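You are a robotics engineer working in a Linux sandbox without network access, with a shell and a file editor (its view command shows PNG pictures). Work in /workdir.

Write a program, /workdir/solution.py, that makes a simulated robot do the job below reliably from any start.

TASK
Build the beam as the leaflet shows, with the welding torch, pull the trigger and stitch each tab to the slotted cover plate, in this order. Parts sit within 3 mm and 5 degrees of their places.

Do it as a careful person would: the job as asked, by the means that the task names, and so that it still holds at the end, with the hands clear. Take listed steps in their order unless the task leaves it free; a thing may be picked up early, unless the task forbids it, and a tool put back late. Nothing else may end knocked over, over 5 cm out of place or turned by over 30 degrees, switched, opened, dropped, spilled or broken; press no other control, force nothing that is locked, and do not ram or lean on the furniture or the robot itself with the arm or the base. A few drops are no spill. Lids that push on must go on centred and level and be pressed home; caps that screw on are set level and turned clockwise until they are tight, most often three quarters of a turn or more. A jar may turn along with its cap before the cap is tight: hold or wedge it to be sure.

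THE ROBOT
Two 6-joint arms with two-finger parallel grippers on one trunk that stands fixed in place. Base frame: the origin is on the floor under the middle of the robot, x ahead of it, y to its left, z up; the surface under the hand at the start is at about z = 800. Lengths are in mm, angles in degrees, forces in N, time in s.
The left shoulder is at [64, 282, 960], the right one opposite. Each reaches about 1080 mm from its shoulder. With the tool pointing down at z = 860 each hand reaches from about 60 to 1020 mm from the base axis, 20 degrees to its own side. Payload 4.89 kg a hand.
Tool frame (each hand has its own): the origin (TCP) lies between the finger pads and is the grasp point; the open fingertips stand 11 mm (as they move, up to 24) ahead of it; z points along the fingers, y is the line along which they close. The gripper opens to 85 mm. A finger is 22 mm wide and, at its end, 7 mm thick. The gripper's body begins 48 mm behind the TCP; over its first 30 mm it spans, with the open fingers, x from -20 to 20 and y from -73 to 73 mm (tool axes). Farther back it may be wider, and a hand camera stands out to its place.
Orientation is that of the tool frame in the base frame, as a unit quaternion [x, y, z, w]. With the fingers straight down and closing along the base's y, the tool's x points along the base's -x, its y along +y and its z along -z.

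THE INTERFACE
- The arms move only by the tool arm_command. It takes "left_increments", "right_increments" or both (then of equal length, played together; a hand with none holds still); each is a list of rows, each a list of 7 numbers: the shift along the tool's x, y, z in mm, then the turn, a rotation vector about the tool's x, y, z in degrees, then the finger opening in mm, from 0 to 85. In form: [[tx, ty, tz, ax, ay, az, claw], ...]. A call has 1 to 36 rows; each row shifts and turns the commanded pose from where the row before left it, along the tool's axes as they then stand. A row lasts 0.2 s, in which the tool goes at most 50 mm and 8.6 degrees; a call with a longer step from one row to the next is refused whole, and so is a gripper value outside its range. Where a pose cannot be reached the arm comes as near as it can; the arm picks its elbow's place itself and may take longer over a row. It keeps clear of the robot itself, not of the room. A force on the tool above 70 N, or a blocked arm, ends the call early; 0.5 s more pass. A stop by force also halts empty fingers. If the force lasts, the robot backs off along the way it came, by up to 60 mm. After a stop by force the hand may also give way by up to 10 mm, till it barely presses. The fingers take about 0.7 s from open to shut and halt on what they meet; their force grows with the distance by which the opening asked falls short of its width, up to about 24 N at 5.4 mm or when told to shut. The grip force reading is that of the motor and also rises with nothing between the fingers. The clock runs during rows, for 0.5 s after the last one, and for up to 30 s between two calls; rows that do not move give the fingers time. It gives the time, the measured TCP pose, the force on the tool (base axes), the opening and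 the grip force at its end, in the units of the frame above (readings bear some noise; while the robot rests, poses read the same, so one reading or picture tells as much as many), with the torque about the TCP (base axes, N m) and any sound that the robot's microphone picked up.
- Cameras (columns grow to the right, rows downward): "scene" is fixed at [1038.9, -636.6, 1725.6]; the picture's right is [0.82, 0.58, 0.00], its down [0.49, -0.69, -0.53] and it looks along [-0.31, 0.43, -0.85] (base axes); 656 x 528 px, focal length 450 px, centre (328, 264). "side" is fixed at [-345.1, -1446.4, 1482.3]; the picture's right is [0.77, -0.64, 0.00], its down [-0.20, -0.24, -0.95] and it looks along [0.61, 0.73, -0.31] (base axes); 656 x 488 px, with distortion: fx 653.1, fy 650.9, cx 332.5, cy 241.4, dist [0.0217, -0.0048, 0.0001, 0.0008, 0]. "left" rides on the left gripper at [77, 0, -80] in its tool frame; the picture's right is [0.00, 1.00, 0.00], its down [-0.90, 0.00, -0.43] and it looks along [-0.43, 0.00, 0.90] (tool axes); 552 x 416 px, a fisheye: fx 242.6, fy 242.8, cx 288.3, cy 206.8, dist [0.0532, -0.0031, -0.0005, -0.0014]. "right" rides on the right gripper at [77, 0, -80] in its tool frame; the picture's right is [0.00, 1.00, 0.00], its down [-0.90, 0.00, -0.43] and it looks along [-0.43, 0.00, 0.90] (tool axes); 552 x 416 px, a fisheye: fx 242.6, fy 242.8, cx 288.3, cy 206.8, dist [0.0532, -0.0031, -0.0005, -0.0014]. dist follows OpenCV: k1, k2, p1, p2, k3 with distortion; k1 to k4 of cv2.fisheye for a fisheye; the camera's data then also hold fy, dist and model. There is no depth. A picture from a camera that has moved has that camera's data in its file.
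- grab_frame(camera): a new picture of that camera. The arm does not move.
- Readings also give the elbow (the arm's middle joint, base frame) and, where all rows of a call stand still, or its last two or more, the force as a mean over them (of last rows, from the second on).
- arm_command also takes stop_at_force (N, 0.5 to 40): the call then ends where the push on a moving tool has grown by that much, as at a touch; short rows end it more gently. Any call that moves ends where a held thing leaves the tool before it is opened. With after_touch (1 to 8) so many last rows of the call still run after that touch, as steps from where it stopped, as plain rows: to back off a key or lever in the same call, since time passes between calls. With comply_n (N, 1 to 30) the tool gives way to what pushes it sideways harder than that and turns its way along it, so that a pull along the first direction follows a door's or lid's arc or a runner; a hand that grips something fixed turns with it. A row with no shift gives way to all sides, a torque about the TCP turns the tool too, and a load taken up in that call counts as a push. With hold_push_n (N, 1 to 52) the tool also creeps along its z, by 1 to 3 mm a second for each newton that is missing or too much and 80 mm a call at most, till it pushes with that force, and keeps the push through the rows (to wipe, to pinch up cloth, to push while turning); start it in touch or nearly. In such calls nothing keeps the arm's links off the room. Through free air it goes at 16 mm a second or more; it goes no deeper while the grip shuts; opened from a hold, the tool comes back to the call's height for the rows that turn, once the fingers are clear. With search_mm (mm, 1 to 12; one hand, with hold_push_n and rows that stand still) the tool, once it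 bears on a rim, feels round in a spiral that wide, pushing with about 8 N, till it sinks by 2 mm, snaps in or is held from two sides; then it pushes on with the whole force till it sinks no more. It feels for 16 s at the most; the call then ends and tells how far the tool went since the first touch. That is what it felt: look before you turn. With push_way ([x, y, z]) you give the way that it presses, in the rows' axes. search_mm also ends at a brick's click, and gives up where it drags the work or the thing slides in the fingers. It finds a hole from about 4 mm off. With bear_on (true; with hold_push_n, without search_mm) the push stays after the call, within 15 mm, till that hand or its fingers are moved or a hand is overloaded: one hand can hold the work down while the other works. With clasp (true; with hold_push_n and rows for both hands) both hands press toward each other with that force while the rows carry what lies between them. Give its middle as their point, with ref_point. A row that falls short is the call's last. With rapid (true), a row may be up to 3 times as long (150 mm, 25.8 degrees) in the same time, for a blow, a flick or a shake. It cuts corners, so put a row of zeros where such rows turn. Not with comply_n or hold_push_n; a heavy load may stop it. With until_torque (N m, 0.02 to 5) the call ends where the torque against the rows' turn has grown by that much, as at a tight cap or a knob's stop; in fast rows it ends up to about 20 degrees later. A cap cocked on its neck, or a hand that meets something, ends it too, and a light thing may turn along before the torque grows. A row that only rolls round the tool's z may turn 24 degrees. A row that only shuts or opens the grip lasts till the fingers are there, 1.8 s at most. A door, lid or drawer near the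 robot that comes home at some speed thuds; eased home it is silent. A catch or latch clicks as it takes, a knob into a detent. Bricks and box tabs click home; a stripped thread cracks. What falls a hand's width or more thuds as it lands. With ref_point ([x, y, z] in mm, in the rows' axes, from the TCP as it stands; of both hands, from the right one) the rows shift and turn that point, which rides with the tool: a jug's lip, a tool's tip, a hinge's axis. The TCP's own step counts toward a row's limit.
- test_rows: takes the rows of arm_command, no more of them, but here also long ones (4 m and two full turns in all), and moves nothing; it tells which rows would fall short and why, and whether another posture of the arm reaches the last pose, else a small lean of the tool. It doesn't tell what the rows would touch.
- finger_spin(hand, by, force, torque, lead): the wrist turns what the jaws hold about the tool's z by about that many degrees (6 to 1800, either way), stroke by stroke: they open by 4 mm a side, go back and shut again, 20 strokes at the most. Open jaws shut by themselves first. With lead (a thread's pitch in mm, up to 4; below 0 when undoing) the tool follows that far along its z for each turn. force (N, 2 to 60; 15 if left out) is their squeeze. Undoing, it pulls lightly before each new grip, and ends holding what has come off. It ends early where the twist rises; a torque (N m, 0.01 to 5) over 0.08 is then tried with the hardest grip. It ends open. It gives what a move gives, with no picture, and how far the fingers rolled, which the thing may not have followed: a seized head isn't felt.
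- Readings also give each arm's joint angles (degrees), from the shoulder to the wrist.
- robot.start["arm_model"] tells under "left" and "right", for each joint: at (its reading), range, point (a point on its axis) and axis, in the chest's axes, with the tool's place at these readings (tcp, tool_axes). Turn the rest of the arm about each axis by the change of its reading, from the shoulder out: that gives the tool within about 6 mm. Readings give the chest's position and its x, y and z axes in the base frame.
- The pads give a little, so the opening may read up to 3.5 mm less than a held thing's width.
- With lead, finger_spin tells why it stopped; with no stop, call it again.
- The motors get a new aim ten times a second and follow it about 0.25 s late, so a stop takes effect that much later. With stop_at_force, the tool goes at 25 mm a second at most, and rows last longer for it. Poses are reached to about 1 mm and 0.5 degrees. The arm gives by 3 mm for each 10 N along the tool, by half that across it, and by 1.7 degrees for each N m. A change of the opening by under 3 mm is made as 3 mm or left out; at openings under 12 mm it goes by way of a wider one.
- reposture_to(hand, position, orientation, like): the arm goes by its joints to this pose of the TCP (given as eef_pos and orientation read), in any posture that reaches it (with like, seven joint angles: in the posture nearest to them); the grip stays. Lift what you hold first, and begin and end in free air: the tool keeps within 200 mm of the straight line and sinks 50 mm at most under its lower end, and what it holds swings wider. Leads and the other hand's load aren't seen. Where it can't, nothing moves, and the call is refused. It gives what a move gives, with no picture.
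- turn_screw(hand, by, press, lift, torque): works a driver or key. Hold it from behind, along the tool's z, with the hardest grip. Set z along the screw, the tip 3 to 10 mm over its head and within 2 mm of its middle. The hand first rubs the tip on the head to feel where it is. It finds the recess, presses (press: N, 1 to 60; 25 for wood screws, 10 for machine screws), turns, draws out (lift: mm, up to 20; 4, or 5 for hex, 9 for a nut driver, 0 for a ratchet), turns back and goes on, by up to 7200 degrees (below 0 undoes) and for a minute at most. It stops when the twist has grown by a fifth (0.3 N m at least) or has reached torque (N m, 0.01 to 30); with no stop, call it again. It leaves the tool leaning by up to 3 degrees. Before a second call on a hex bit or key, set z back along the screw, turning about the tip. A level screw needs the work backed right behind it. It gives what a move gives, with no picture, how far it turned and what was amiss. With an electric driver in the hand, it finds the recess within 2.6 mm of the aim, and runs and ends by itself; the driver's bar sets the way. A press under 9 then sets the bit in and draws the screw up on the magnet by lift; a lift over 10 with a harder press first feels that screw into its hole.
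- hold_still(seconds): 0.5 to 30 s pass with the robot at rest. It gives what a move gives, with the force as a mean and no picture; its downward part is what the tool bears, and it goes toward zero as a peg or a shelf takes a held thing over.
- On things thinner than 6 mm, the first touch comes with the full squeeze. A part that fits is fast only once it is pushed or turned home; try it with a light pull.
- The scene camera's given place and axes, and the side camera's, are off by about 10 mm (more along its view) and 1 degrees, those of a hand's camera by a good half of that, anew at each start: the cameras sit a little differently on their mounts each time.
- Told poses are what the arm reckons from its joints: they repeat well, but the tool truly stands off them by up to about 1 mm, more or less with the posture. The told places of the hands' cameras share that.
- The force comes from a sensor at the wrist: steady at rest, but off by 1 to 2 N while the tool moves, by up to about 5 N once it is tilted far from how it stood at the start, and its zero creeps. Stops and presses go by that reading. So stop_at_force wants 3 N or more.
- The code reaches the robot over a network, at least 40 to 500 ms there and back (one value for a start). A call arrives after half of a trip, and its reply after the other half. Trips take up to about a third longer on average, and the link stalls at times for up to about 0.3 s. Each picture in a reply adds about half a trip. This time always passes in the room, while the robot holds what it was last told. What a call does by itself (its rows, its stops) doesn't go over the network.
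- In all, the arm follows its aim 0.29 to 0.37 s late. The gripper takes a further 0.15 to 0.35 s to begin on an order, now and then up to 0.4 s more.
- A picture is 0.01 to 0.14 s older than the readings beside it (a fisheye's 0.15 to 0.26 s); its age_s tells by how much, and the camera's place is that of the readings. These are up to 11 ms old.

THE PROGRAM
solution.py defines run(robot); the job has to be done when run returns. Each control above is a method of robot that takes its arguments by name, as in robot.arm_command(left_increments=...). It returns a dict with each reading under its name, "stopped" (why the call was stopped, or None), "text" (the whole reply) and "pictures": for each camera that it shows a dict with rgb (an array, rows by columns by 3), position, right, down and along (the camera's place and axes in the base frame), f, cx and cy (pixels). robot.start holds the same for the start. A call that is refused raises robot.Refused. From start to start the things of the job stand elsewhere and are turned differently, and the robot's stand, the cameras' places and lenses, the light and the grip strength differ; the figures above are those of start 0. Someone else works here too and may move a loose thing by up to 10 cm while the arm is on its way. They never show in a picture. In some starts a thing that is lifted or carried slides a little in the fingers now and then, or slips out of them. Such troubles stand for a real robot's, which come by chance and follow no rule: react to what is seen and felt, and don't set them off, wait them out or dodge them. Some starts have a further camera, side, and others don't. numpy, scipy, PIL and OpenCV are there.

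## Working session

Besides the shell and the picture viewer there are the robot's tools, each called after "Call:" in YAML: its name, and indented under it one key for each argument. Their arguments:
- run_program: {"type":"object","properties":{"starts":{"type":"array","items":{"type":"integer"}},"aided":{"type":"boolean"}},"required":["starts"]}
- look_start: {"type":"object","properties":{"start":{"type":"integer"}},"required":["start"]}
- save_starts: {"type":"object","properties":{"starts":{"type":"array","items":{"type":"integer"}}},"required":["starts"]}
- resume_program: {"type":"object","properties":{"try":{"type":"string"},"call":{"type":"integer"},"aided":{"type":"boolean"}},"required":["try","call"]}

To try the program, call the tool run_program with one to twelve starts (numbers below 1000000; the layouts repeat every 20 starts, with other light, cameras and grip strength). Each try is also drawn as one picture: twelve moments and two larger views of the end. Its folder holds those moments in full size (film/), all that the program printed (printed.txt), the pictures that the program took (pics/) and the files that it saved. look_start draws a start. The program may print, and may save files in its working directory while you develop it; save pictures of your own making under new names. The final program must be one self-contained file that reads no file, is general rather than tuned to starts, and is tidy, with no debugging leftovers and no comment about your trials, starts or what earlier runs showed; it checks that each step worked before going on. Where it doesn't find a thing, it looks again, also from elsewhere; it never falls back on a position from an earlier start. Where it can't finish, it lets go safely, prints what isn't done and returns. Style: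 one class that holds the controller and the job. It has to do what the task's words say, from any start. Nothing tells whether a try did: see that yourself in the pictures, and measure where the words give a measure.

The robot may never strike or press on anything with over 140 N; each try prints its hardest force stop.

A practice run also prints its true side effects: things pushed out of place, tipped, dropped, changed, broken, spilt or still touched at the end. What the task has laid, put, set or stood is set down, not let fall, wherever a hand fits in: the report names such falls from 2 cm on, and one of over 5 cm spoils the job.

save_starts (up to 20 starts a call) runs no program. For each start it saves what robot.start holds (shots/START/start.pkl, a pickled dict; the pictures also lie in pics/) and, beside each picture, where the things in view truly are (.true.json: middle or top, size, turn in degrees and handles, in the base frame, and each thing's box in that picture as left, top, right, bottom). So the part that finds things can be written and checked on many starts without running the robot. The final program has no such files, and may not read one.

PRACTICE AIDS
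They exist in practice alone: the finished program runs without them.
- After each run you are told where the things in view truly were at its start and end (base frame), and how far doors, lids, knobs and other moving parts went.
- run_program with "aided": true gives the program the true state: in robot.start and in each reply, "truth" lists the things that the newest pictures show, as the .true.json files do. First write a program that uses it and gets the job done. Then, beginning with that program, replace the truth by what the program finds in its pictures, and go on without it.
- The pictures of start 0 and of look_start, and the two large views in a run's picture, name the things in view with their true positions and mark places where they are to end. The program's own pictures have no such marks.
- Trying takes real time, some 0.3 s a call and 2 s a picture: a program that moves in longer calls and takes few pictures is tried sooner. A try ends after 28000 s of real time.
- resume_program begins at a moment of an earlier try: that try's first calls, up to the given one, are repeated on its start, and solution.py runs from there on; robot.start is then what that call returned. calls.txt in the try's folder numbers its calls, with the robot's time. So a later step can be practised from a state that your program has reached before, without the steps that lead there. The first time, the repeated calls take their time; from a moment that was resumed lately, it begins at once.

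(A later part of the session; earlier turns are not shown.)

Call:
run_program:
  starts: [100,101,102,103,104,105,106,107]

```text
start 100: the program ran to its end; ended at 1317 s after 502 calls; force stops 1, the hardest at 70 N; side effects: none; picture: runs/096_start100/film.png
truly, at the start (base frame, mm): long notched rail middle [665.0, 197.0, 829.0], turned 0.0 degrees; long notched rail middle [665.0, 157.0, 829.0], turned 0.0 degrees; short cross rib middle [584.0, 87.0, 831.0], turned -90.0 degrees; short cross rib middle [638.0, 87.0, 831.0], turned -90.0 degrees; short cross rib middle [692.0, 87.0, 831.0], turned -90.0 degrees; short cross rib middle [746.0, 87.0, 831.0], turned -90.0 degrees; slotted cover plate middle [665.0, -9.0, 827.0], turned 0.0 degrees; welding torch middle [795.0, -341.0, 814.0], turned -144.0 degrees; welding magnet middle [605.0, 276.0, 808.0], turned 10.0 degrees; beam jig middle [635.0, -185.0, 813.0], turned -90.0 degrees; beam parts board middle [665.0, 85.0, 812.0], turned -90.0 degrees; trigger mode dial middle [780.0, 395.0, 1068.0], turned to 0.0 degrees (shut 0.0, open 70.0); steel test coupon middle [600.0, -385.0, 803.0], turned -86.0 degrees; magnetic earth clamp middle [595.0, 415.0, 831.0], turned -90.0 degrees; steel test coupon middle [682.0, -393.0, 803.0], turned -94.0 degrees; gas nozzle middle [770.0, -167.0, 813.0], turned -144.0 degrees
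truly, at the end (base frame, mm): long notched rail middle [608.0, -187.0, 832.0], turned -87.0 degrees; long notched rail middle [647.0, -185.0, 832.0], turned -87.0 degrees; short cross rib middle [631.0, -260.0, 834.0], turned 3.0 degrees; short cross rib middle [629.0, -210.0, 834.0], turned 3.0 degrees; short cross rib middle [635.0, -79.0, 834.0], turned -104.0 degrees; short cross rib middle [746.0, 87.0, 831.0], turned -90.0 degrees; slotted cover plate middle [666.0, -12.0, 827.0], turned 2.0 degrees; welding torch middle [795.0, -341.0, 814.0], turned -144.0 degrees; magnetic earth clamp middle [595.0, 415.0, 831.0], turned -90.0 degrees; steel test coupon middle [600.0, -385.0, 803.0], turned -86.0 degrees; welding magnet middle [605.0, 276.0, 808.0], turned 10.0 degrees; wire brush middle [595.0, -650.0, 820.0], turned 93.0 degrees; trigger mode dial middle [780.0, 395.0, 1068.0], turned to 0.0 degrees (shut 0.0, open 70.0); steel test coupon middle [682.0, -393.0, 803.0], turned -94.0 degrees; gas test button middle [782.0, 462.0, 985.0], slid to -0.0 (shut 0.0, open 4.0); current dial middle [780.0, 515.0, 1068.0], turned to 100.0 degrees (shut 0.0, open 200.0)
truly, parts that move: trigger mode dial turns from 0 (shut) to 70 (open) degrees: 0 at the start, 0 to 0 on the way, 0 at the end; gas test button slides from 0 (shut) to 4 (open) mm: -0 at the start, -0 to -0 on the way, -0 at the end; current dial turns from 0 (shut) to 200 (open) degrees: 100 at the start, 100 to 100 on the way, 100 at the end; torch trigger slides from 0 (shut) to 4 (open) mm: -0 at the start, -0 to -0 on the way, -0 at the end
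Stopped because a rib does not go into its place; still to be fitted: rib, rib, cover plate.

start 101: the program ran to its end; ended at 1169 s after 374 calls; force stops 0; side effects: none; picture: runs/096_start101/film.png
truly, at the start (base frame, mm): long notched rail middle [615.0, 297.0, 829.0], turned 0.0 degrees; long notched rail middle [615.0, 257.0, 829.0], turned 0.0 degrees; short cross rib middle [534.0, 187.0, 831.0], turned -90.0 degrees; short cross rib middle [588.0, 187.0, 831.0], turned -90.0 degrees; short cross rib middle [642.0, 187.0, 831.0], turned -90.0 degrees; short cross rib middle [696.0, 187.0, 831.0], turned -90.0 degrees; slotted cover plate middle [615.0, 91.0, 827.0], turned 0.0 degrees; welding torch middle [745.0, -241.0, 814.0], turned -144.0 degrees; steel test coupon middle [550.0, -285.0, 803.0], turned -86.0 degrees; beam jig middle [585.0, -85.0, 813.0], turned -90.0 degrees; steel test coupon middle [713.0, -313.0, 803.0], turned -113.0 degrees; torch trigger middle [761.0, -318.0, 815.0], slid to -0.0 (shut 0.0, open 4.0); beam parts board middle [615.0, 185.0, 812.0], turned -90.0 degrees; gas nozzle middle [720.0, -67.0, 813.0], turned -144.0 degrees; welding magnet middle [555.0, 376.0, 808.0], turned 10.0 degrees; trigger mode dial middle [730.0, 495.0, 1068.0], turned to 0.0 degrees (shut 0.0, open 70.0)
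truly, at the end (base frame, mm): long notched rail middle [565.0, -85.0, 832.0], turned -90.0 degrees; long notched rail middle [605.0, -85.0, 832.0], turned -90.0 degrees; short cross rib middle [584.0, -161.0, 834.0], turned 0.0 degrees; short cross rib middle [585.0, -110.0, 834.0], turned 0.0 degrees; short cross rib middle [584.0, -61.0, 834.0], turned 0.0 degrees; short cross rib middle [619.0, 90.0, 832.0], turned -54.0 degrees; slotted cover plate middle [615.0, 91.0, 827.0], turned 0.0 degrees; welding torch middle [745.0, -241.0, 814.0], turned -144.0 degrees; welding magnet middle [555.0, 376.0, 808.0], turned 10.0 degrees; wire brush middle [545.0, -550.0, 820.0], turned 93.0 degrees; magnetic earth clamp middle [545.0, 515.0, 831.0], turned -90.0 degrees; steel test coupon middle [550.0, -285.0, 803.0], turned -86.0 degrees; trigger mode dial middle [730.0, 495.0, 1068.0], turned to 0.0 degrees (shut 0.0, open 70.0); pliers middle [632.0, -512.0, 808.0], turned -82.0 degrees; gas test button middle [733.0, 562.0, 985.0], slid to -0.0 (shut 0.0, open 4.0); current dial middle [730.0, 615.0, 1068.0], turned to 100.0 degrees (shut 0.0, open 200.0)
truly, parts that move: torch trigger slides from 0 (shut) to 4 (open) mm: -0 at the start, -0 to -0 on the way, -0 at the end; trigger mode dial turns from 0 (shut) to 70 (open) degrees: 0 at the start, 0 to 0 on the way, 0 at the end; gas test button slides from 0 (shut) to 4 (open) mm: -0 at the start, -0 to -0 on the way, -0 at the end; current dial turns from 0 (shut) to 200 (open) degrees: 100 at the start, 100 to 100 on the way, 100 at the end
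Stopped because a rib is not to be found; still to be fitted: rib, cover plate.

start 102: the program ran to its end; ended at 226 s after 109 calls; force stops 0; side effects: none; picture: runs/096_start102/film.png
truly, at the start (base frame, mm): long notched rail middle [601.0, 245.0, 829.0], turned 1.0 degrees; long notched rail middle [602.0, 205.0, 829.0], turned 1.0 degrees; short cross rib middle [522.0, 134.0, 831.0], turned -89.0 degrees; short cross rib middle [576.0, 135.0, 831.0], turned -89.0 degrees; short cross rib middle [630.0, 135.0, 831.0], turned -89.0 degrees; short cross rib middle [684.0, 136.0, 831.0], turned -89.0 degrees; slotted cover plate middle [604.0, 39.0, 827.0], turned 1.0 degrees; welding torch middle [745.0, -291.0, 814.0], turned -144.0 degrees; beam jig middle [585.0, -135.0, 813.0], turned -90.0 degrees; beam parts board middle [603.0, 133.0, 812.0], turned -89.0 degrees; steel test coupon middle [550.0, -335.0, 803.0], turned -86.0 degrees; welding magnet middle [555.0, 326.0, 808.0], turned 10.0 degrees; trigger mode dial middle [730.0, 445.0, 1068.0], turned to 0.0 degrees (shut 0.0, open 70.0); steel test coupon middle [695.0, -348.0, 803.0], turned -95.0 degrees; gas nozzle middle [720.0, -117.0, 813.0], turned -144.0 degrees; magnetic earth clamp middle [545.0, 465.0, 831.0], turned -90.0 degrees
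truly, at the end (base frame, mm): long notched rail middle [583.0, 77.0, 828.0], turned -2.0 degrees; long notched rail middle [605.0, -135.0, 832.0], turned -90.0 degrees; short cross rib middle [522.0, 134.0, 831.0], turned -89.0 degrees; short cross rib middle [576.0, 135.0, 831.0], turned -89.0 degrees; short cross rib middle [629.0, 136.0, 831.0], turned -89.0 degrees; short cross rib middle [684.0, 136.0, 831.0], turned -89.0 degrees; slotted cover plate middle [604.0, 39.0, 827.0], turned 1.0 degrees; welding torch middle [745.0, -291.0, 814.0], turned -144.0 degrees; beam parts board middle [603.0, 133.0, 812.0], turned -89.0 degrees; leaflet middle [865.0, 110.0, 933.0], turned -90.0 degrees; beam jig middle [585.0, -135.0, 813.0], turned -90.0 degrees; steel test coupon middle [550.0, -335.0, 803.0], turned -86.0 degrees; gas nozzle middle [720.0, -117.0, 813.0], turned -144.0 degrees; wire brush middle [545.0, -600.0, 820.0], turned 93.0 degrees; welding magnet middle [555.0, 326.0, 808.0], turned 10.0 degrees; pliers middle [632.0, -562.0, 808.0], turned -82.0 degrees
truly, parts that move: trigger mode dial turns from 0 (shut) to 70 (open) degrees: 0 at the start, 0 to 0 on the way, 0 at the end; gas test button slides from 0 (shut) to 4 (open) mm: -0 at the start, -0 to -0 on the way, -0 at the end; current dial turns from 0 (shut) to 200 (open) degrees: 100 at the start, 100 to 100 on the way, 100 at the end; torch trigger slides from 0 (shut) to 4 (open) mm: -0 at the start, -0 to -0 on the way, -0 at the end
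Stopped because a pose is out of reach; still to be fitted: rail, rib, rib, rib, rib, cover plate.
The hands could not be cleared: a pose is out of reach.

start 103: the program ran to its end; ended at 387 s after 145 calls; force stops 3, the hardest at 74 N; side effects: none; picture: runs/096_start103/film.png
truly, at the start (base frame, mm): long notched rail middle [615.0, 247.0, 829.0], turned 0.0 degrees; long notched rail middle [615.0, 207.0, 829.0], turned 0.0 degrees; short cross rib middle [534.0, 137.0, 831.0], turned -90.0 degrees; short cross rib middle [588.0, 137.0, 831.0], turned -90.0 degrees; short cross rib middle [642.0, 137.0, 831.0], turned -90.0 degrees; short cross rib middle [696.0, 137.0, 831.0], turned -90.0 degrees; slotted cover plate middle [615.0, 41.0, 827.0], turned 0.0 degrees; welding torch middle [745.0, -291.0, 814.0], turned -144.0 degrees; steel test coupon middle [550.0, -335.0, 803.0], turned -86.0 degrees; beam jig middle [585.0, -135.0, 813.0], turned -90.0 degrees; beam parts board middle [615.0, 135.0, 812.0], turned -90.0 degrees; trigger mode dial middle [730.0, 445.0, 1068.0], turned to 0.0 degrees (shut 0.0, open 70.0); welding magnet middle [555.0, 326.0, 808.0], turned 10.0 degrees; steel test coupon middle [693.0, -368.0, 803.0], turned -99.0 degrees; gas nozzle middle [720.0, -117.0, 813.0], turned -144.0 degrees; torch trigger middle [761.0, -368.0, 815.0], slid to -0.0 (shut 0.0, open 4.0)
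truly, at the end (base frame, mm): long notched rail middle [611.0, 215.0, 821.0], turned 0.0 degrees; long notched rail middle [605.0, -135.0, 832.0], turned -90.0 degrees; short cross rib middle [534.0, 137.0, 831.0], turned -90.0 degrees; short cross rib middle [588.0, 137.0, 831.0], turned -90.0 degrees; short cross rib middle [642.0, 137.0, 831.0], turned -90.0 degrees; short cross rib middle [696.0, 136.0, 831.0], turned -90.0 degrees; slotted cover plate middle [615.0, 41.0, 827.0], turned 0.0 degrees; welding torch middle [745.0, -291.0, 814.0], turned -144.0 degrees; magnetic earth clamp middle [545.0, 465.0, 831.0], turned -90.0 degrees; welding magnet middle [555.0, 326.0, 808.0], turned 10.0 degrees; steel test coupon middle [550.0, -335.0, 803.0], turned -86.0 degrees; wire brush middle [545.0, -600.0, 820.0], turned 93.0 degrees; trigger mode dial middle [730.0, 445.0, 1068.0], turned to 0.0 degrees (shut 0.0, open 70.0); gas test button middle [733.0, 512.0, 985.0], slid to -0.0 (shut 0.0, open 4.0); current dial middle [730.0, 565.0, 1068.0], turned to 100.0 degrees (shut 0.0, open 200.0); pliers middle [632.0, -562.0, 808.0], turned -82.0 degrees
truly, parts that move: trigger mode dial turns from 0 (shut) to 70 (open) degrees: 0 at the start, 0 to 0 on the way, 0 at the end; torch trigger slides from 0 (shut) to 4 (open) mm: -0 at the start, -0 to -0 on the way, -0 at the end; gas test button slides from 0 (shut) to 4 (open) mm: -0 at the start, -0 to -0 on the way, -0 at the end; current dial turns from 0 (shut) to 200 (open) degrees: 100 at the start, 100 to 100 on the way, 100 at the end
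Stopped because a pose is out of reach; still to be fitted: rail, rib, rib, rib, rib, cover plate.

start 104: the program ran to its end; ended at 1631 s after 500 calls; force stops 0; side effects: none; picture: runs/096_start104/film.png
truly, at the start (base frame, mm): long notched rail middle [715.0, 347.0, 829.0], turned 0.0 degrees; long notched rail middle [715.0, 307.0, 829.0], turned 0.0 degrees; short cross rib middle [634.0, 237.0, 831.0], turned -90.0 degrees; short cross rib middle [688.0, 237.0, 831.0], turned -90.0 degrees; short cross rib middle [742.0, 237.0, 831.0], turned -90.0 degrees; short cross rib middle [796.0, 237.0, 831.0], turned -90.0 degrees; slotted cover plate middle [715.0, 141.0, 827.0], turned 0.0 degrees; welding torch middle [845.0, -191.0, 814.0], turned -144.0 degrees; welding magnet middle [655.0, 426.0, 808.0], turned 10.0 degrees; magnetic earth clamp middle [645.0, 565.0, 831.0], turned -90.0 degrees; steel test coupon middle [650.0, -235.0, 803.0], turned -86.0 degrees; trigger mode dial middle [830.0, 545.0, 1068.0], turned to 0.0 degrees (shut 0.0, open 70.0); gas test button middle [833.0, 612.0, 985.0], slid to -0.0 (shut 0.0, open 4.0); steel test coupon middle [800.0, -244.0, 803.0], turned -88.0 degrees; beam jig middle [685.0, -35.0, 813.0], turned -90.0 degrees; current dial middle [830.0, 665.0, 1068.0], turned to 100.0 degrees (shut 0.0, open 200.0)
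truly, at the end (base frame, mm): long notched rail middle [665.0, -34.0, 832.0], turned 90.0 degrees; long notched rail middle [705.0, -34.0, 832.0], turned -90.0 degrees; short cross rib middle [685.0, -109.0, 834.0], turned 0.0 degrees; short cross rib middle [685.0, -60.0, 834.0], turned 0.0 degrees; short cross rib middle [713.0, 102.0, 818.0], turned 0.0 degrees; short cross rib middle [796.0, 237.0, 831.0], turned -90.0 degrees; slotted cover plate middle [715.0, 141.0, 827.0], turned 0.0 degrees; welding torch middle [845.0, -191.0, 814.0], turned -144.0 degrees; wire brush middle [645.0, -500.0, 820.0], turned 93.0 degrees; welding magnet middle [655.0, 426.0, 808.0], turned 10.0 degrees; magnetic earth clamp middle [645.0, 565.0, 831.0], turned -90.0 degrees; steel test coupon middle [650.0, -235.0, 803.0], turned -86.0 degrees; pliers middle [732.0, -462.0, 808.0], turned -82.0 degrees; beam parts board middle [715.0, 235.0, 812.0], turned -90.0 degrees
truly, parts that move: trigger mode dial turns from 0 (shut) to 70 (open) degrees: 0 at the start, 0 to 0 on the way, 0 at the end; gas test button slides from 0 (shut) to 4 (open) mm: -0 at the start, -0 to -0 on the way, -0 at the end; current dial turns from 0 (shut) to 200 (open) degrees: 100 at the start, 100 to 100 on the way, 100 at the end; torch trigger slides from 0 (shut) to 4 (open) mm: -0 at the start, -0 to -0 on the way, -0 at the end
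Stopped because a rib is not to be found; still to be fitted: rib, rib, cover plate.

start 105: the program ran to its end; ended at 223 s after 102 calls; force stops 0; side effects: none; picture: runs/096_start105/film.png
truly, at the start (base frame, mm): long notched rail middle [715.0, 197.0, 829.0], turned 0.0 degrees; long notched rail middle [715.0, 157.0, 829.0], turned 0.0 degrees; short cross rib middle [634.0, 87.0, 831.0], turned -90.0 degrees; short cross rib middle [688.0, 87.0, 831.0], turned -90.0 degrees; short cross rib middle [742.0, 87.0, 831.0], turned -90.0 degrees; short cross rib middle [796.0, 87.0, 831.0], turned -90.0 degrees; slotted cover plate middle [715.0, -9.0, 827.0], turned 0.0 degrees; welding torch middle [845.0, -341.0, 814.0], turned -144.0 degrees; welding magnet middle [655.0, 276.0, 808.0], turned 10.0 degrees; beam parts board middle [715.0, 85.0, 812.0], turned -90.0 degrees; steel test coupon middle [650.0, -385.0, 803.0], turned -86.0 degrees; beam jig middle [685.0, -185.0, 813.0], turned -90.0 degrees; magnetic earth clamp middle [645.0, 415.0, 831.0], turned -90.0 degrees; steel test coupon middle [773.0, -418.0, 803.0], turned -118.0 degrees; trigger mode dial middle [830.0, 395.0, 1068.0], turned to 0.0 degrees (shut 0.0, open 70.0); wire brush middle [645.0, -650.0, 820.0], turned 93.0 degrees
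truly, at the end (base frame, mm): long notched rail middle [692.0, -59.0, 813.0], turned -1.0 degrees; long notched rail middle [705.0, -185.0, 832.0], turned -90.0 degrees; short cross rib middle [634.0, 87.0, 831.0], turned -90.0 degrees; short cross rib middle [688.0, 87.0, 831.0], turned -90.0 degrees; short cross rib middle [742.0, 87.0, 831.0], turned -90.0 degrees; short cross rib middle [796.0, 87.0, 831.0], turned -90.0 degrees; slotted cover plate middle [715.0, -9.0, 827.0], turned 0.0 degrees; welding torch middle [845.0, -341.0, 814.0], turned -144.0 degrees; beam jig middle [685.0, -185.0, 813.0], turned -90.0 degrees; beam parts board middle [715.0, 85.0, 812.0], turned -90.0 degrees; gas nozzle middle [820.0, -167.0, 813.0], turned -144.0 degrees; leaflet middle [965.0, 60.0, 933.0], turned -90.0 degrees; steel test coupon middle [650.0, -385.0, 803.0], turned -86.0 degrees; welding magnet middle [655.0, 276.0, 808.0], turned 10.0 degrees; wire brush middle [645.0, -650.0, 820.0], turned 93.0 degrees; steel test coupon middle [773.0, -418.0, 803.0], turned -118.0 degrees
truly, parts that move: trigger mode dial turns from 0 (shut) to 70 (open) degrees: 0 at the start, 0 to 0 on the way, 0 at the end; torch trigger slides from 0 (shut) to 4 (open) mm: -0 at the start, -0 to -0 on the way, -0 at the end; gas test button slides from 0 (shut) to 4 (open) mm: -0 at the start, -0 to -0 on the way, -0 at the end; current dial turns from 0 (shut) to 200 (open) degrees: 100 at the start, 100 to 100 on the way, 100 at the end; welder power switch turns from 0 (shut) to 90 (open) degrees: 90 at the start, 90 to 90 on the way, 90 at the end
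Stopped because a pose is out of reach; still to be fitted: rail, rib, rib, rib, rib, cover plate.
The hands could not be cleared: a pose is out of reach.

start 106: the program ran to its end; ended at 660 s after 356 calls; force stops 0; side effects: none; picture: runs/096_start106/film.png
truly, at the start (base frame, mm): long notched rail middle [615.0, 347.0, 829.0], turned 0.0 degrees; long notched rail middle [615.0, 307.0, 829.0], turned 0.0 degrees; short cross rib middle [534.0, 237.0, 831.0], turned -90.0 degrees; short cross rib middle [588.0, 237.0, 831.0], turned -90.0 degrees; short cross rib middle [642.0, 237.0, 831.0], turned -90.0 degrees; short cross rib middle [696.0, 237.0, 831.0], turned -90.0 degrees; slotted cover plate middle [615.0, 141.0, 827.0], turned 0.0 degrees; welding torch middle [745.0, -191.0, 814.0], turned -144.0 degrees; trigger mode dial middle [730.0, 545.0, 1068.0], turned to 0.0 degrees (shut 0.0, open 70.0); steel test coupon middle [550.0, -235.0, 803.0], turned -86.0 degrees; beam jig middle [585.0, -35.0, 813.0], turned -90.0 degrees; steel test coupon middle [658.0, -241.0, 803.0], turned -109.0 degrees; gas nozzle middle [720.0, -17.0, 813.0], turned -144.0 degrees; beam parts board middle [615.0, 235.0, 812.0], turned -90.0 degrees; welding magnet middle [555.0, 426.0, 808.0], turned 10.0 degrees; torch trigger middle [761.0, -268.0, 815.0], slid to -0.0 (shut 0.0, open 4.0)
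truly, at the end (base frame, mm): long notched rail middle [565.0, -36.0, 832.0], turned -90.0 degrees; long notched rail middle [606.0, -36.0, 832.0], turned -90.0 degrees; short cross rib middle [586.0, -110.0, 834.0], turned 0.0 degrees; short cross rib middle [586.0, -61.0, 834.0], turned 0.0 degrees; short cross rib middle [586.0, -11.0, 834.0], turned 0.0 degrees; short cross rib middle [586.0, 39.0, 834.0], turned 0.0 degrees; slotted cover plate middle [586.0, -36.0, 854.0], turned -90.0 degrees; welding torch middle [745.0, -191.0, 814.0], turned -144.0 degrees; beam jig middle [585.0, -35.0, 813.0], turned -90.0 degrees; gas nozzle middle [720.0, -17.0, 813.0], turned -144.0 degrees; steel test coupon middle [550.0, -235.0, 803.0], turned -86.0 degrees; steel test coupon middle [658.0, -241.0, 803.0], turned -109.0 degrees; wire brush middle [545.0, -500.0, 820.0], turned 93.0 degrees; beam parts board middle [615.0, 235.0, 812.0], turned -90.0 degrees; torch trigger middle [761.0, -268.0, 815.0], slid to -0.0 (shut 0.0, open 4.0); pliers middle [632.0, -462.0, 808.0], turned -82.0 degrees
truly, parts that move: trigger mode dial turns from 0 (shut) to 70 (open) degrees: 0 at the start, 0 to 0 on the way, 0 at the end; torch trigger slides from 0 (shut) to 4 (open) mm: -0 at the start, -0 to -0 on the way, -0 at the end
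The beam is built, each tab is stitched and the torch is back in its place.

start 107: the program ran to its end; ended at 714 s after 307 calls; force stops 0; side effects: none; picture: runs/096_start107/film.png
truly, at the start (base frame, mm): long notched rail middle [665.0, 247.0, 829.0], turned 0.0 degrees; long notched rail middle [665.0, 207.0, 829.0], turned 0.0 degrees; short cross rib middle [584.0, 137.0, 831.0], turned -90.0 degrees; short cross rib middle [638.0, 137.0, 831.0], turned -90.0 degrees; short cross rib middle [692.0, 137.0, 831.0], turned -90.0 degrees; short cross rib middle [746.0, 137.0, 831.0], turned -90.0 degrees; slotted cover plate middle [665.0, 41.0, 827.0], turned 0.0 degrees; welding torch middle [795.0, -291.0, 814.0], turned -144.0 degrees; welding magnet middle [605.0, 326.0, 808.0], turned 10.0 degrees; beam parts board middle [665.0, 135.0, 812.0], turned -90.0 degrees; trigger mode dial middle [780.0, 445.0, 1068.0], turned to 0.0 degrees (shut 0.0, open 70.0); magnetic earth clamp middle [595.0, 465.0, 831.0], turned -90.0 degrees; beam jig middle [635.0, -135.0, 813.0], turned -90.0 degrees; gas test button middle [783.0, 512.0, 985.0], slid to -0.0 (shut 0.0, open 4.0); leaflet middle [915.0, 110.0, 933.0], turned -90.0 degrees; steel test coupon middle [600.0, -335.0, 803.0], turned -86.0 degrees
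truly, at the end (base frame, mm): long notched rail middle [611.0, -137.0, 832.0], turned 92.0 degrees; long notched rail middle [651.0, -135.0, 832.0], turned -88.0 degrees; short cross rib middle [633.0, -211.0, 834.0], turned 3.0 degrees; short cross rib middle [631.0, -160.0, 834.0], turned 2.0 degrees; short cross rib middle [630.0, -111.0, 834.0], turned -178.0 degrees; short cross rib middle [628.0, -61.0, 834.0], turned 2.0 degrees; slotted cover plate middle [630.0, -135.0, 854.0], turned -88.0 degrees; welding torch middle [795.0, -291.0, 814.0], turned -144.0 degrees; beam jig middle [631.0, -135.0, 813.0], turned -88.0 degrees; gas nozzle middle [770.0, -117.0, 813.0], turned -144.0 degrees; steel test coupon middle [600.0, -335.0, 803.0], turned -86.0 degrees; steel test coupon middle [693.0, -356.0, 803.0], turned -102.0 degrees; beam parts board middle [665.0, 135.0, 812.0], turned -90.0 degrees; torch trigger middle [811.0, -368.0, 815.0], slid to -0.0 (shut 0.0, open 4.0); wire brush middle [595.0, -600.0, 820.0], turned 93.0 degrees; flat steel plate middle [902.0, -275.0, 803.0], turned -95.0 degrees
truly, parts that move: trigger mode dial turns from 0 (shut) to 70 (open) degrees: 0 at the start, 0 to 0 on the way, 0 at the end; gas test button slides from 0 (shut) to 4 (open) mm: -0 at the start, -0 to -0 on the way, -0 at the end; torch trigger slides from 0 (shut) to 4 (open) mm: -0 at the start, -0 to -0 on the way, -0 at the end; current dial turns from 0 (shut) to 200 (open) degrees: 100 at the start, 100 to 100 on the way, 100 at the end
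The beam is built, each tab is stitched and the torch is back in its place.
```

```bash
cd /workdir && ls && wc -l src/* && cat dev/final.py dev/mk.sh dev/d3.py
```

```text
__pycache__
dev
final_072.py
final_084.py
final_092.py
final_093.py
pics
runs
shots
solution.py
src
src_bak_071
src_bak_077
src_bak_084
src_bak_092
src_bak_093
start0
  187 src/p0_head.py
  146 src/p1_move.py
  198 src/p2_see.py
  148 src/p3_find.py
   98 src/p3_search.py
  253 src/p4_build.py
  155 src/p5_torch.py
  144 src/p6_weld.py
   48 src/p7_job.py
    4 src/p9_run.py
 1381 total
import glob,re
src=''.join(open(f).read() for f in sorted(glob.glob('/workdir/src/p*.py')))
src=''.join(l for l in src.splitlines(True) if not l.strip().startswith('self.note('))
assert 'note(' not in src
compile(src,'s','exec')
open('/workdir/solution.py','w').write(src)
for i,l in enumerate(src.splitlines(),1):
    if len(l)>120: print(i,len(l),l.strip()[:60])
print(len(src.splitlines()),'lines')
#!/bin/bash
cd /workdir; cat src/p[0-8]*.py dev/dbg.py dev/$1.py > solution.py; python -m py_compile solution.py
class Drop(Dbg):
    def line_up(s, hand, part, held, clearance):
        if not getattr(part, 'dropped', 0) and s.rng.random() < .55:
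            part.dropped = 1
            goal = s.seat_pose(part, held); goal = placed(goal, [*goal[:2, 3], CARRY_Z]); a = s.aim[hand]
            change = parts_of(inv(a) @ goal)
            n = int(np.ceil(max(np.linalg.norm(change[:3]) / 45, np.linalg.norm(change[3:]) / 8))); f = s.rng.random()
            s.note('DROP', part.name, f)
            m = max(1, int(np.ceil(n * f)))
            s.send({hand: [between(a, goal, f * (k + 1) / m) for k in range(m)]})
            s.opening[hand] = part.thick + 10
            s.send({hand: [s.aim[hand]] * 4})
            return None
        return Dbg.line_up(s, hand, part, held, clearance)
def run(robot):
    j = Drop(robot); j.rng = np.random.default_rng(int(abs(robot.start['left_eef_pos'][0] * 1000 + robot.start['right_eef_pos'][1] * 10)))
    j.weld = lambda: None; j.open_tabs = []
    j.work()
```

```bash
cd /workdir && python dev/final.py && cp solution.py final_097.py && cp -r src src_bak_097 && cat src/p0_head.py src/p1_move.py
```

```text
1354 lines
"""Builds the tab-and-slot beam in its jig, then stitches each tab to the cover plate with the welding torch.

Everything is measured with the hand cameras by fitting edge models of the things to their pictures.
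Poses are 4 x 4 matrices; lengths are in mm, angles in degrees.
"""
from types import SimpleNamespace

import cv2
import numpy as np
from scipy.optimize import least_squares
from scipy.spatial.transform import Rotation


def vec(*values):
    return np.array(values, float)


def unit(v):
    return v / (np.linalg.norm(v, axis=-1, keepdims=True) + 1e-12)


def pose(x=0., y=0., z=0., rx=0., ry=0., rz=0.):
    """A shift and a rotation vector as a pose."""
    T = np.eye(4)
    T[:3, :3] = Rotation.from_rotvec([rx, ry, rz], degrees=True).as_matrix()
    T[:3, 3] = x, y, z
    return T


def parts_of(T):
    """The six numbers that give this pose."""
    return np.r_[T[:3, 3], Rotation.from_matrix(T[:3, :3]).as_rotvec(degrees=True)]


def inv(T):
    return np.linalg.inv(T)


def apply(T, points):
    return np.asarray(points, float) @ T[:3, :3].T + T[:3, 3]


def placed(T, position):
    """The orientation of T at another position."""
    T = T.copy()
    T[:3, 3] = position
    return T


def between(start, goal, share, about=None):
    """The pose at this share of the way from start to goal, on which the origin or the point about goes straight."""
    pivot = pose() if about is None else pose(*apply(inv(start), about))
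    return start @ pivot @ pose(*share * parts_of(inv(start @ pivot) @ goal @ pivot)) @ inv(pivot)


def heading(T):
    return np.degrees(np.arctan2(T[1, 0], T[0, 0]))


def distinct(scored, count):
    """Of (score, pose) pairs, so many of the best poses that are not alike."""
    best = []
    for _, T in sorted(scored, key=lambda pair: -pair[0]):
        if len(best) < count and all(np.linalg.norm((T - B)[:3, 3]) > 15 or T[:3, 0] @ B[:3, 0] < .97 for B in best):
            best.append(T)
    return best


def fingertips(opening):
    """How far the fingertips stand ahead of the TCP."""
    return 24 - 13 * (opening / 85) ** 2


def propped(pitch, roll=0.):
    """How a lying torch is moved when its nozzle rests on something and only its rear end on the table."""
    return pose(-110, 0, 16) @ pose(ry=-pitch) @ pose(rx=roll) @ pose(110, 0, -16)


def spread(**spans):
    """A grid of changes of pose; each of x, y, z, rx, ry, rz that is named takes (farthest, step)."""
    axes = [np.arange(-far, far + step / 2, step)
            for far, step in (spans.get(name, (0, 1)) for name in ('x', 'y', 'z', 'rx', 'ry', 'rz'))]
    return np.stack(np.meshgrid(*axes), -1).reshape(-1, 6)


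def solid(boxes, step=5.):
    """A model made of boxes (x0, x1, y0, y1, z0, z1), with points along the outer edges of their union."""
    boxes = np.sort(np.array(boxes, float).reshape(-1, 3, 2), axis=2)
    points, ways, outward = [], [], []
    for box in boxes:
        for k in range(3):
            i, j = (k + 1) % 3, (k + 2) % 3
            count = max(1, round(np.ptp(box[k]) / step))
            for side_i in (0, 1):
                for side_j in (0, 1):
                    p, out = np.zeros((count, 3)), np.zeros((count, 3))
                    p[:, k] = box[k, 0] + (np.arange(count) + .5) / count * np.ptp(box[k])
                    p[:, i], p[:, j] = box[i, side_i], box[j, side_j]
                    out[:, i], out[:, j] = 2 * side_i - 1, 2 * side_j - 1
                    beside = [p + .05 * out * (1 - 2 * np.eye(3)[flip]) for flip in (i, j, k)]
                    covered = np.array([((q[:, None] > boxes[..., 0]) & (q[:, None] < boxes[..., 1])).all(2).any(1)
                                        for q in beside]).any(0)
                    points += list(p[~covered])
                    outward += list(out[~covered])
                    ways += [np.eye(3)[k]] * int((~covered).sum())
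    return SimpleNamespace(boxes=boxes, points=np.array(points), ways=np.array(ways), outward=np.array(outward),
                           flanks=None)


def lathed(flanks, rings, core, step=3.):
    """A model that is round about x, from its flanks (x0, radius0, x1, radius1), edges (x, radius) and core box."""
    turn = np.radians(np.arange(0, 360, 12))
    circle = np.stack([0 * turn, np.cos(turn), np.sin(turn)], 1)
    outward = np.concatenate([circle] * len(rings))
    points = np.concatenate([vec(x, 0, 0) + radius * circle for x, radius in rings])
    samples = [(x0 + k * (x1 - x0), r0 + k * (r1 - r0), (r1 - r0) / (x1 - x0)) for x0, r0, x1, r1 in flanks
               for k in np.arange(.5 * step, x1 - x0, step) / (x1 - x0)]
    return SimpleNamespace(boxes=vec(*core).reshape(1, 3, 2), points=points, ways=np.cross(vec(1, 0, 0), outward),
                           outward=outward, flanks=np.array(samples))


def comb(length, gaps, width):
    """The stretches of a length that remain between gaps of this width."""
    cuts = [-length / 2] + [g + s * width / 2 for g in gaps for s in (-1, 1)] + [length / 2]
    return list(zip(cuts[::2], cuts[1::2]))


# Each thing's x runs along its length, and its origin is in the middle of its underside.
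TABLE_Z = 800.
STATIONS = (-75., -25., 25., 75.)
RAIL = solid([(-100, 100, -2, 2, 0, 20)] + [(a, b, -2, 2, 20, 38.6) for a, b in comb(200, STATIONS, 4.8)]
             + [(a, b, -2, 2, 38.6, 40) for a, b in comb(200, STATIONS, 7)], 4)
RIB = solid([(-35, 35, -2, 2, 20, 40), (-10, 10, -2, 2, 40, 43.6), (-9, 9, -1.1, 1.1, 43.6, 45)]
            + [(a, b, -2, 2, 0, 20) for a, b in comb(70, (-20, 20), 4.8)], 3)
COVER = solid([(-100, 100, s * 10.85, s * 25, 0, 5) for s in (-1, 1)]
              + [(a, b, -10.85, 10.85, 0, 5) for a, b in comb(200, STATIONS, 5.7)], 2.5)
JIG = solid([(-120, 120, -60, 60, 0, 12)]
            + [(e * 88, e * 100.7, y + s * 2.7, y + s * 8, 12, 26) for e in (-1, 1) for y in (-20, 20) for s in (-1, 1)]
            + [(e * 100.7, e * 105.7, y - 8, y + 8, 12, 26) for e in (-1, 1) for y in (-20, 20)], 4)
RAIL_HOLDERS, RIB_HOLDERS = (72, 112), (-81, -27, 27, 81)
BOARD = solid([(-115, 115, -130, 130, 0, 9)] + [(-104, 104, y - 6.5, y + 6.5, 9, 18) for y in RAIL_HOLDERS]
              + [(x - 6.5, x + 6.5, -37, 41, 9, 18) for x in RIB_HOLDERS], 7)

HERE = np.eye(4)

# The torch's x runs along its handle, and its y points to the trigger. The nozzle's origin is the wire's tip.
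HANDLE = lathed([(-54, 15.3, -42, 17.4), (9, 16.5, 21, 16.2), (21, 16.2, 45, 18), (45, 18, 65, 17.6),
                 (65, 17.6, 79, 14.8), (83, 15, 89, 15)], [(81.5, 14.7), (91.5, 13.7)], (-58, 92, -11, 11, -11, 11))
TRIGGER = solid([(26.2, 61.4, 19.8, 25.8, -5, 5)], 3)
NOZZLE = lathed([(-89, 10.5, -77, 12), (-64, 13.7, -54, 13.6), (-49, 11.4, -33, 11), (-33, 11, -15, 9.1)],
                [(-92.8, 8.4), (-72.8, 12.3), (-13, 8.6)], (-92, -14, -5, 5, -5, 5), 2)
TIP = pose(317.8, 91.5, 0, rz=38)
TORCH = [(HANDLE, HERE), (TRIGGER, HERE), (NOZZLE, TIP)]
LYING = pose(z=16.3, ry=.55)
NECK = TIP @ pose(-104)
CARRY_GRIP = pose(-7, 0, 8.5, ry=-15) @ pose(rx=180)
NECK_GRIP = NECK @ pose(ry=-10) @ pose(z=5, rx=180)
TRIGGER_GRIP = pose(38, 2, -23, rx=180)

NOZZLE_SCREEN = vec(-100, -11, -12, 12, -12, 12, -13, 1, -1.2, 1.2, -1.2, 1.2).reshape(2, 3, 2)
COVER_TOP = 57.
STRIKE, FINISH = 13., -9.5  # across the plate: just beyond one end of a slot, and at the other end of its tab
WELDING = vec(-8, 47, 18)  # the torch's yaw, pitch and roll
WIRE_SLOPE = 41.  # much flatter, and the nozzle's rim would touch before the wire
BEAD = vec(-8, 8, -16, 21, 57.5, 58).reshape(1, 3, 2)

DOWN = np.diag([-1., 1., -1., 1.])
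CAMERA_AT = vec(77, 0, -80)
CAMERA_ALONG = vec(-.43, 0, .903)
CAMERA_OFFSET = vec(0, -35.1, -105.3)  # CAMERA_AT along the camera's own axes
WRIST = vec(-45, 100, -45, 45, -300, -65).reshape(1, 3, 2)
WRIST_ROLL = 171.
CARRY_Z = 925.
LOOKOUTS = {'jig': (650, -100), 'board': (650, 170), 'torch': (740, -350)}  # where the hand begins to look for each
UPRIGHT = .75  # the cosine of the most that a part may lean to be gripped from above
FEELING = ((0, 0), (.8, 0), (-.8, 0), (0, 1), (0, -1), (1.6, 0), (-1.6, 0), (1, 1), (-1, -1), (1, -1), (-1, 1))
HANDS = ('left', 'right')
OTHER = {'left': 'right', 'right': 'left'}
WAYS = np.array([pose(rz=turn)[:3, 0] for turn in np.arange(0, 180, 22.5)] + [(0, 0, 1)]
                + [(pose(rz=turn) @ pose(ry=45))[:3, 0] for turn in range(0, 360, 90)])


class Trouble(Exception):
    """A step did not work."""


class BeamJob:
    """The controller and the job."""

    def __init__(self, robot):
        self.robot = robot
        self.last = robot.start
        self.aim = {hand: self.measured(hand) for hand in HANDS}
        self.opening = {hand: min(85., self.width(hand)) for hand in HANDS}
        self.axis = {hand: vec(*robot.start['arm_model'][hand]['point'][0][:2]) for hand in HANDS}
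        self.mount = {hand: HERE for hand in (*HANDS, None)}
        self.jig = self.board = self.torch = self.torch_home = self.in_left = self.in_right = None
        self.open_tabs, self.struck, self.blocked = sorted(STATIONS, reverse=True), {}, 0
        self.parts = (
            [SimpleNamespace(name='rail', model=RAIL, home=pose(0, y, 9), place=pose(0, at, 12), thick=4,
                             grip=46, entry=14) for y, at in zip(RAIL_HOLDERS, (-20, 20))]
            + [SimpleNamespace(name='rib', model=RIB, home=pose(x, 2, 9, rz=90), place=pose(at, 0, 12, rz=90),
                               thick=4, grip=46, entry=40) for x, at in zip(RIB_HOLDERS, STATIONS)]
            + [SimpleNamespace(name='cover plate', model=COVER, home=pose(0, -94, 25), place=pose(0, 0, 52),
                               thick=50, grip=13, entry=5)])
        for part in self.parts:
            part.state = 'waiting'

    # ------------------------------------------------------------------ moving

    def measured(self, hand):
        T = np.eye(4)
        T[:3, :3] = Rotation.from_quat(self.last[hand + '_orientation']).as_matrix()
        return placed(T, self.last[hand + '_eef_pos'])

    def width(self, hand):
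        return self.last[hand + '_grip_width']

    def send(self, paths, **options):
        """Plays a row to each pose of each hand's path. Returns why the robot stopped early, or None.

        The robot takes shifts to a tenth of a millimetre, so each row makes up for the rounding of the one before.
        """
        for first in range(0, max(map(len, paths.values())), 36):
            rows = {hand + '_increments': [] for hand in paths}
            for hand, path in paths.items():
                for T in path[first:first + 36]:
                    change = parts_of(inv(self.aim[hand]) @ T)
                    row = [*change[:3].round(1).tolist(), *change[3:].round(2).tolist()]
                    self.aim[hand] = self.aim[hand] @ pose(*row)
                    rows[hand + '_increments'].append([*row, float(self.opening[hand])])
            self.last = self.robot.arm_command(**rows, **options)
            if self.last['stopped']:
                self.aim.update({hand: self.measured(hand) for hand in paths})
                break
            short = [hand for hand in paths if f'{hand} hand out of reach' in self.last['text']]
            if short:
                self.note('SHORT', {h: (parts_of(self.aim[h]), parts_of(self.measured(h)), self.last[h + '_joint angles']) for h in short})
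                missed = max(np.linalg.norm((self.aim[hand] - self.measured(hand))[:3, 3]) for hand in short)
                self.last = self.robot.hold_still(seconds=1)
                self.aim.update({hand: self.measured(hand) for hand in short})
                if missed > 20:
                    raise Trouble('a pose is out of reach')
        return self.last['stopped']

    def move(self, goals, step=35., turn=8., rest=0, about=None, **options):
        """Takes each hand straight to its goal; about is a point that rides along and goes straight instead.

        Returns why the move stopped early, or None.
        """
        starts = {hand: self.aim[hand] for hand in goals}
        lags = {hand: starts[hand][:3, 3] - self.measured(hand)[:3, 3] for hand in goals}
        count = 1
        for hand, goal in goals.items():
            change = parts_of(inv(starts[hand]) @ goal)
            angle, arm = np.linalg.norm(change[3:]), 0 if about is None else np.linalg.norm(about - goal[:3, 3])
            length = max(np.linalg.norm(change[:3]), np.radians(angle) * arm)
            count = max(count, int(np.ceil(max(length / step, angle / turn))))
        stopped = self.send({hand: [between(starts[hand], goal, min(1, (k + 1) / count), about)
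                                    for k in range(count + rest)] for hand, goal in goals.items()}, **options)
        if stopped and 'on the row' in stopped:
            for hand, goal in goals.items():
                way = goal[:3, 3] - starts[hand][:3, 3]
                done = (self.measured(hand)[:3, 3] + lags[hand] - starts[hand][:3, 3]) @ way / max(way @ way, 1e-6)
                self.aim[hand] = between(starts[hand], goal, np.clip(done, 0, 1))
        return stopped

    def go(self, hand, goal, opening=None, **options):
        if opening is not None:
            self.opening[hand] = opening
        return self.move({hand: goal}, **options)

    def shifted(self, hand, goal):
        """The pose to command so that the measured pose becomes goal, given how the arm lags its aim now."""
        here, aim = self.measured(hand), self.aim[hand]
        return placed(goal @ inv(here) @ aim, aim[:3, 3] + goal[:3, 3] - here[:3, 3])

    def settle(self, hand, goal):
        """Brings the measured pose onto goal as closely as the arm allows, unless something holds it off."""
        for _ in range(4):
            error, lag = (parts_of(inv(self.measured(hand)) @ T) for T in (goal, self.aim[hand]))
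            if np.linalg.norm(error[:3]) < .2 and np.linalg.norm(error[3:]) < .1:
                return
            if np.linalg.norm(lag[:3]) > 4:
                self.go(hand, goal, step=15, rest=2)
                return
            if self.go(hand, self.shifted(hand, goal), step=15, rest=2):
                return

    def grip(self, hand, opening):
        self.go(hand, self.aim[hand], opening, rest=5)
        return self.width(hand)

    def rise(self, hand, height, step=20):
        if self.aim[hand][2, 3] < height - 1:
            return self.go(hand, placed(self.aim[hand], [*self.aim[hand][:2, 3], height]), step=step)

    def overreach(self, hand, goal):
        """By how much the wrist would lie beyond its comfortable reach."""
        wrist = apply(goal, vec(0, 0, -242)) - (*self.axis[hand], 960)
        radius = np.sqrt(wrist[:2] @ wrist[:2] - 127 ** 2)
        turn = np.arctan2(wrist[1], wrist[0]) + np.sign(self.axis[hand][1]) * np.arctan2(127, radius)
        link = 100 * unit(np.cross(vec(np.sin(turn), -np.cos(turn), 0), goal[:3, 2]))
        return np.hypot(radius - link[:2] @ vec(np.cos(turn), np.sin(turn)), wrist[2] - link[2]) - 805

    def reachable(self, hand, goal):
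        """The goal, drawn in toward the arm as far as its reach demands."""
        inward = unit(self.axis[hand] - apply(goal, vec(0, 0, -242))[:2])
        return pose(*inward * max(0., self.overreach(hand, goal) + 10)) @ goal

    def park(self, hand):
        side = np.sign(self.axis[hand][1])
        goal = pose(400, side * 400, 1060) @ DOWN
        if not np.allclose(self.aim[hand], goal, atol=.2):
            self.rise(hand, 960)
            self.go(hand, goal, step=45)

    def picture(self, hand):
        return self.view_of(self.robot.grab_frame(camera=hand)['pictures'][hand], hand)

    def look_from(self, hand, goal, opening=None):
        self.go(hand, self.reachable(hand, goal), opening, step=45, rest=2)
        lag = parts_of(inv(self.measured(hand)) @ self.aim[hand])
        if np.linalg.norm(lag[:3]) > 1.8 or np.linalg.norm(lag[3:]) > .8:
            self.last = self.robot.hold_still(seconds=.5)
            self.note('SYNC', hand, lag, parts_of(inv(self.measured(hand)) @ self.aim[hand]))
            self.aim[hand] = self.measured(hand)
        return self.picture(hand)

    def look_at(self, hand, target, distance, yaw=0., tilt=0., opening=None):
        turned = pose(rz=yaw) @ pose(ry=tilt) @ DOWN
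        goal = placed(turned, target - turned[:3, :3] @ (CAMERA_AT + distance * CAMERA_ALONG))
        return self.look_from(hand, goal, opening)
```

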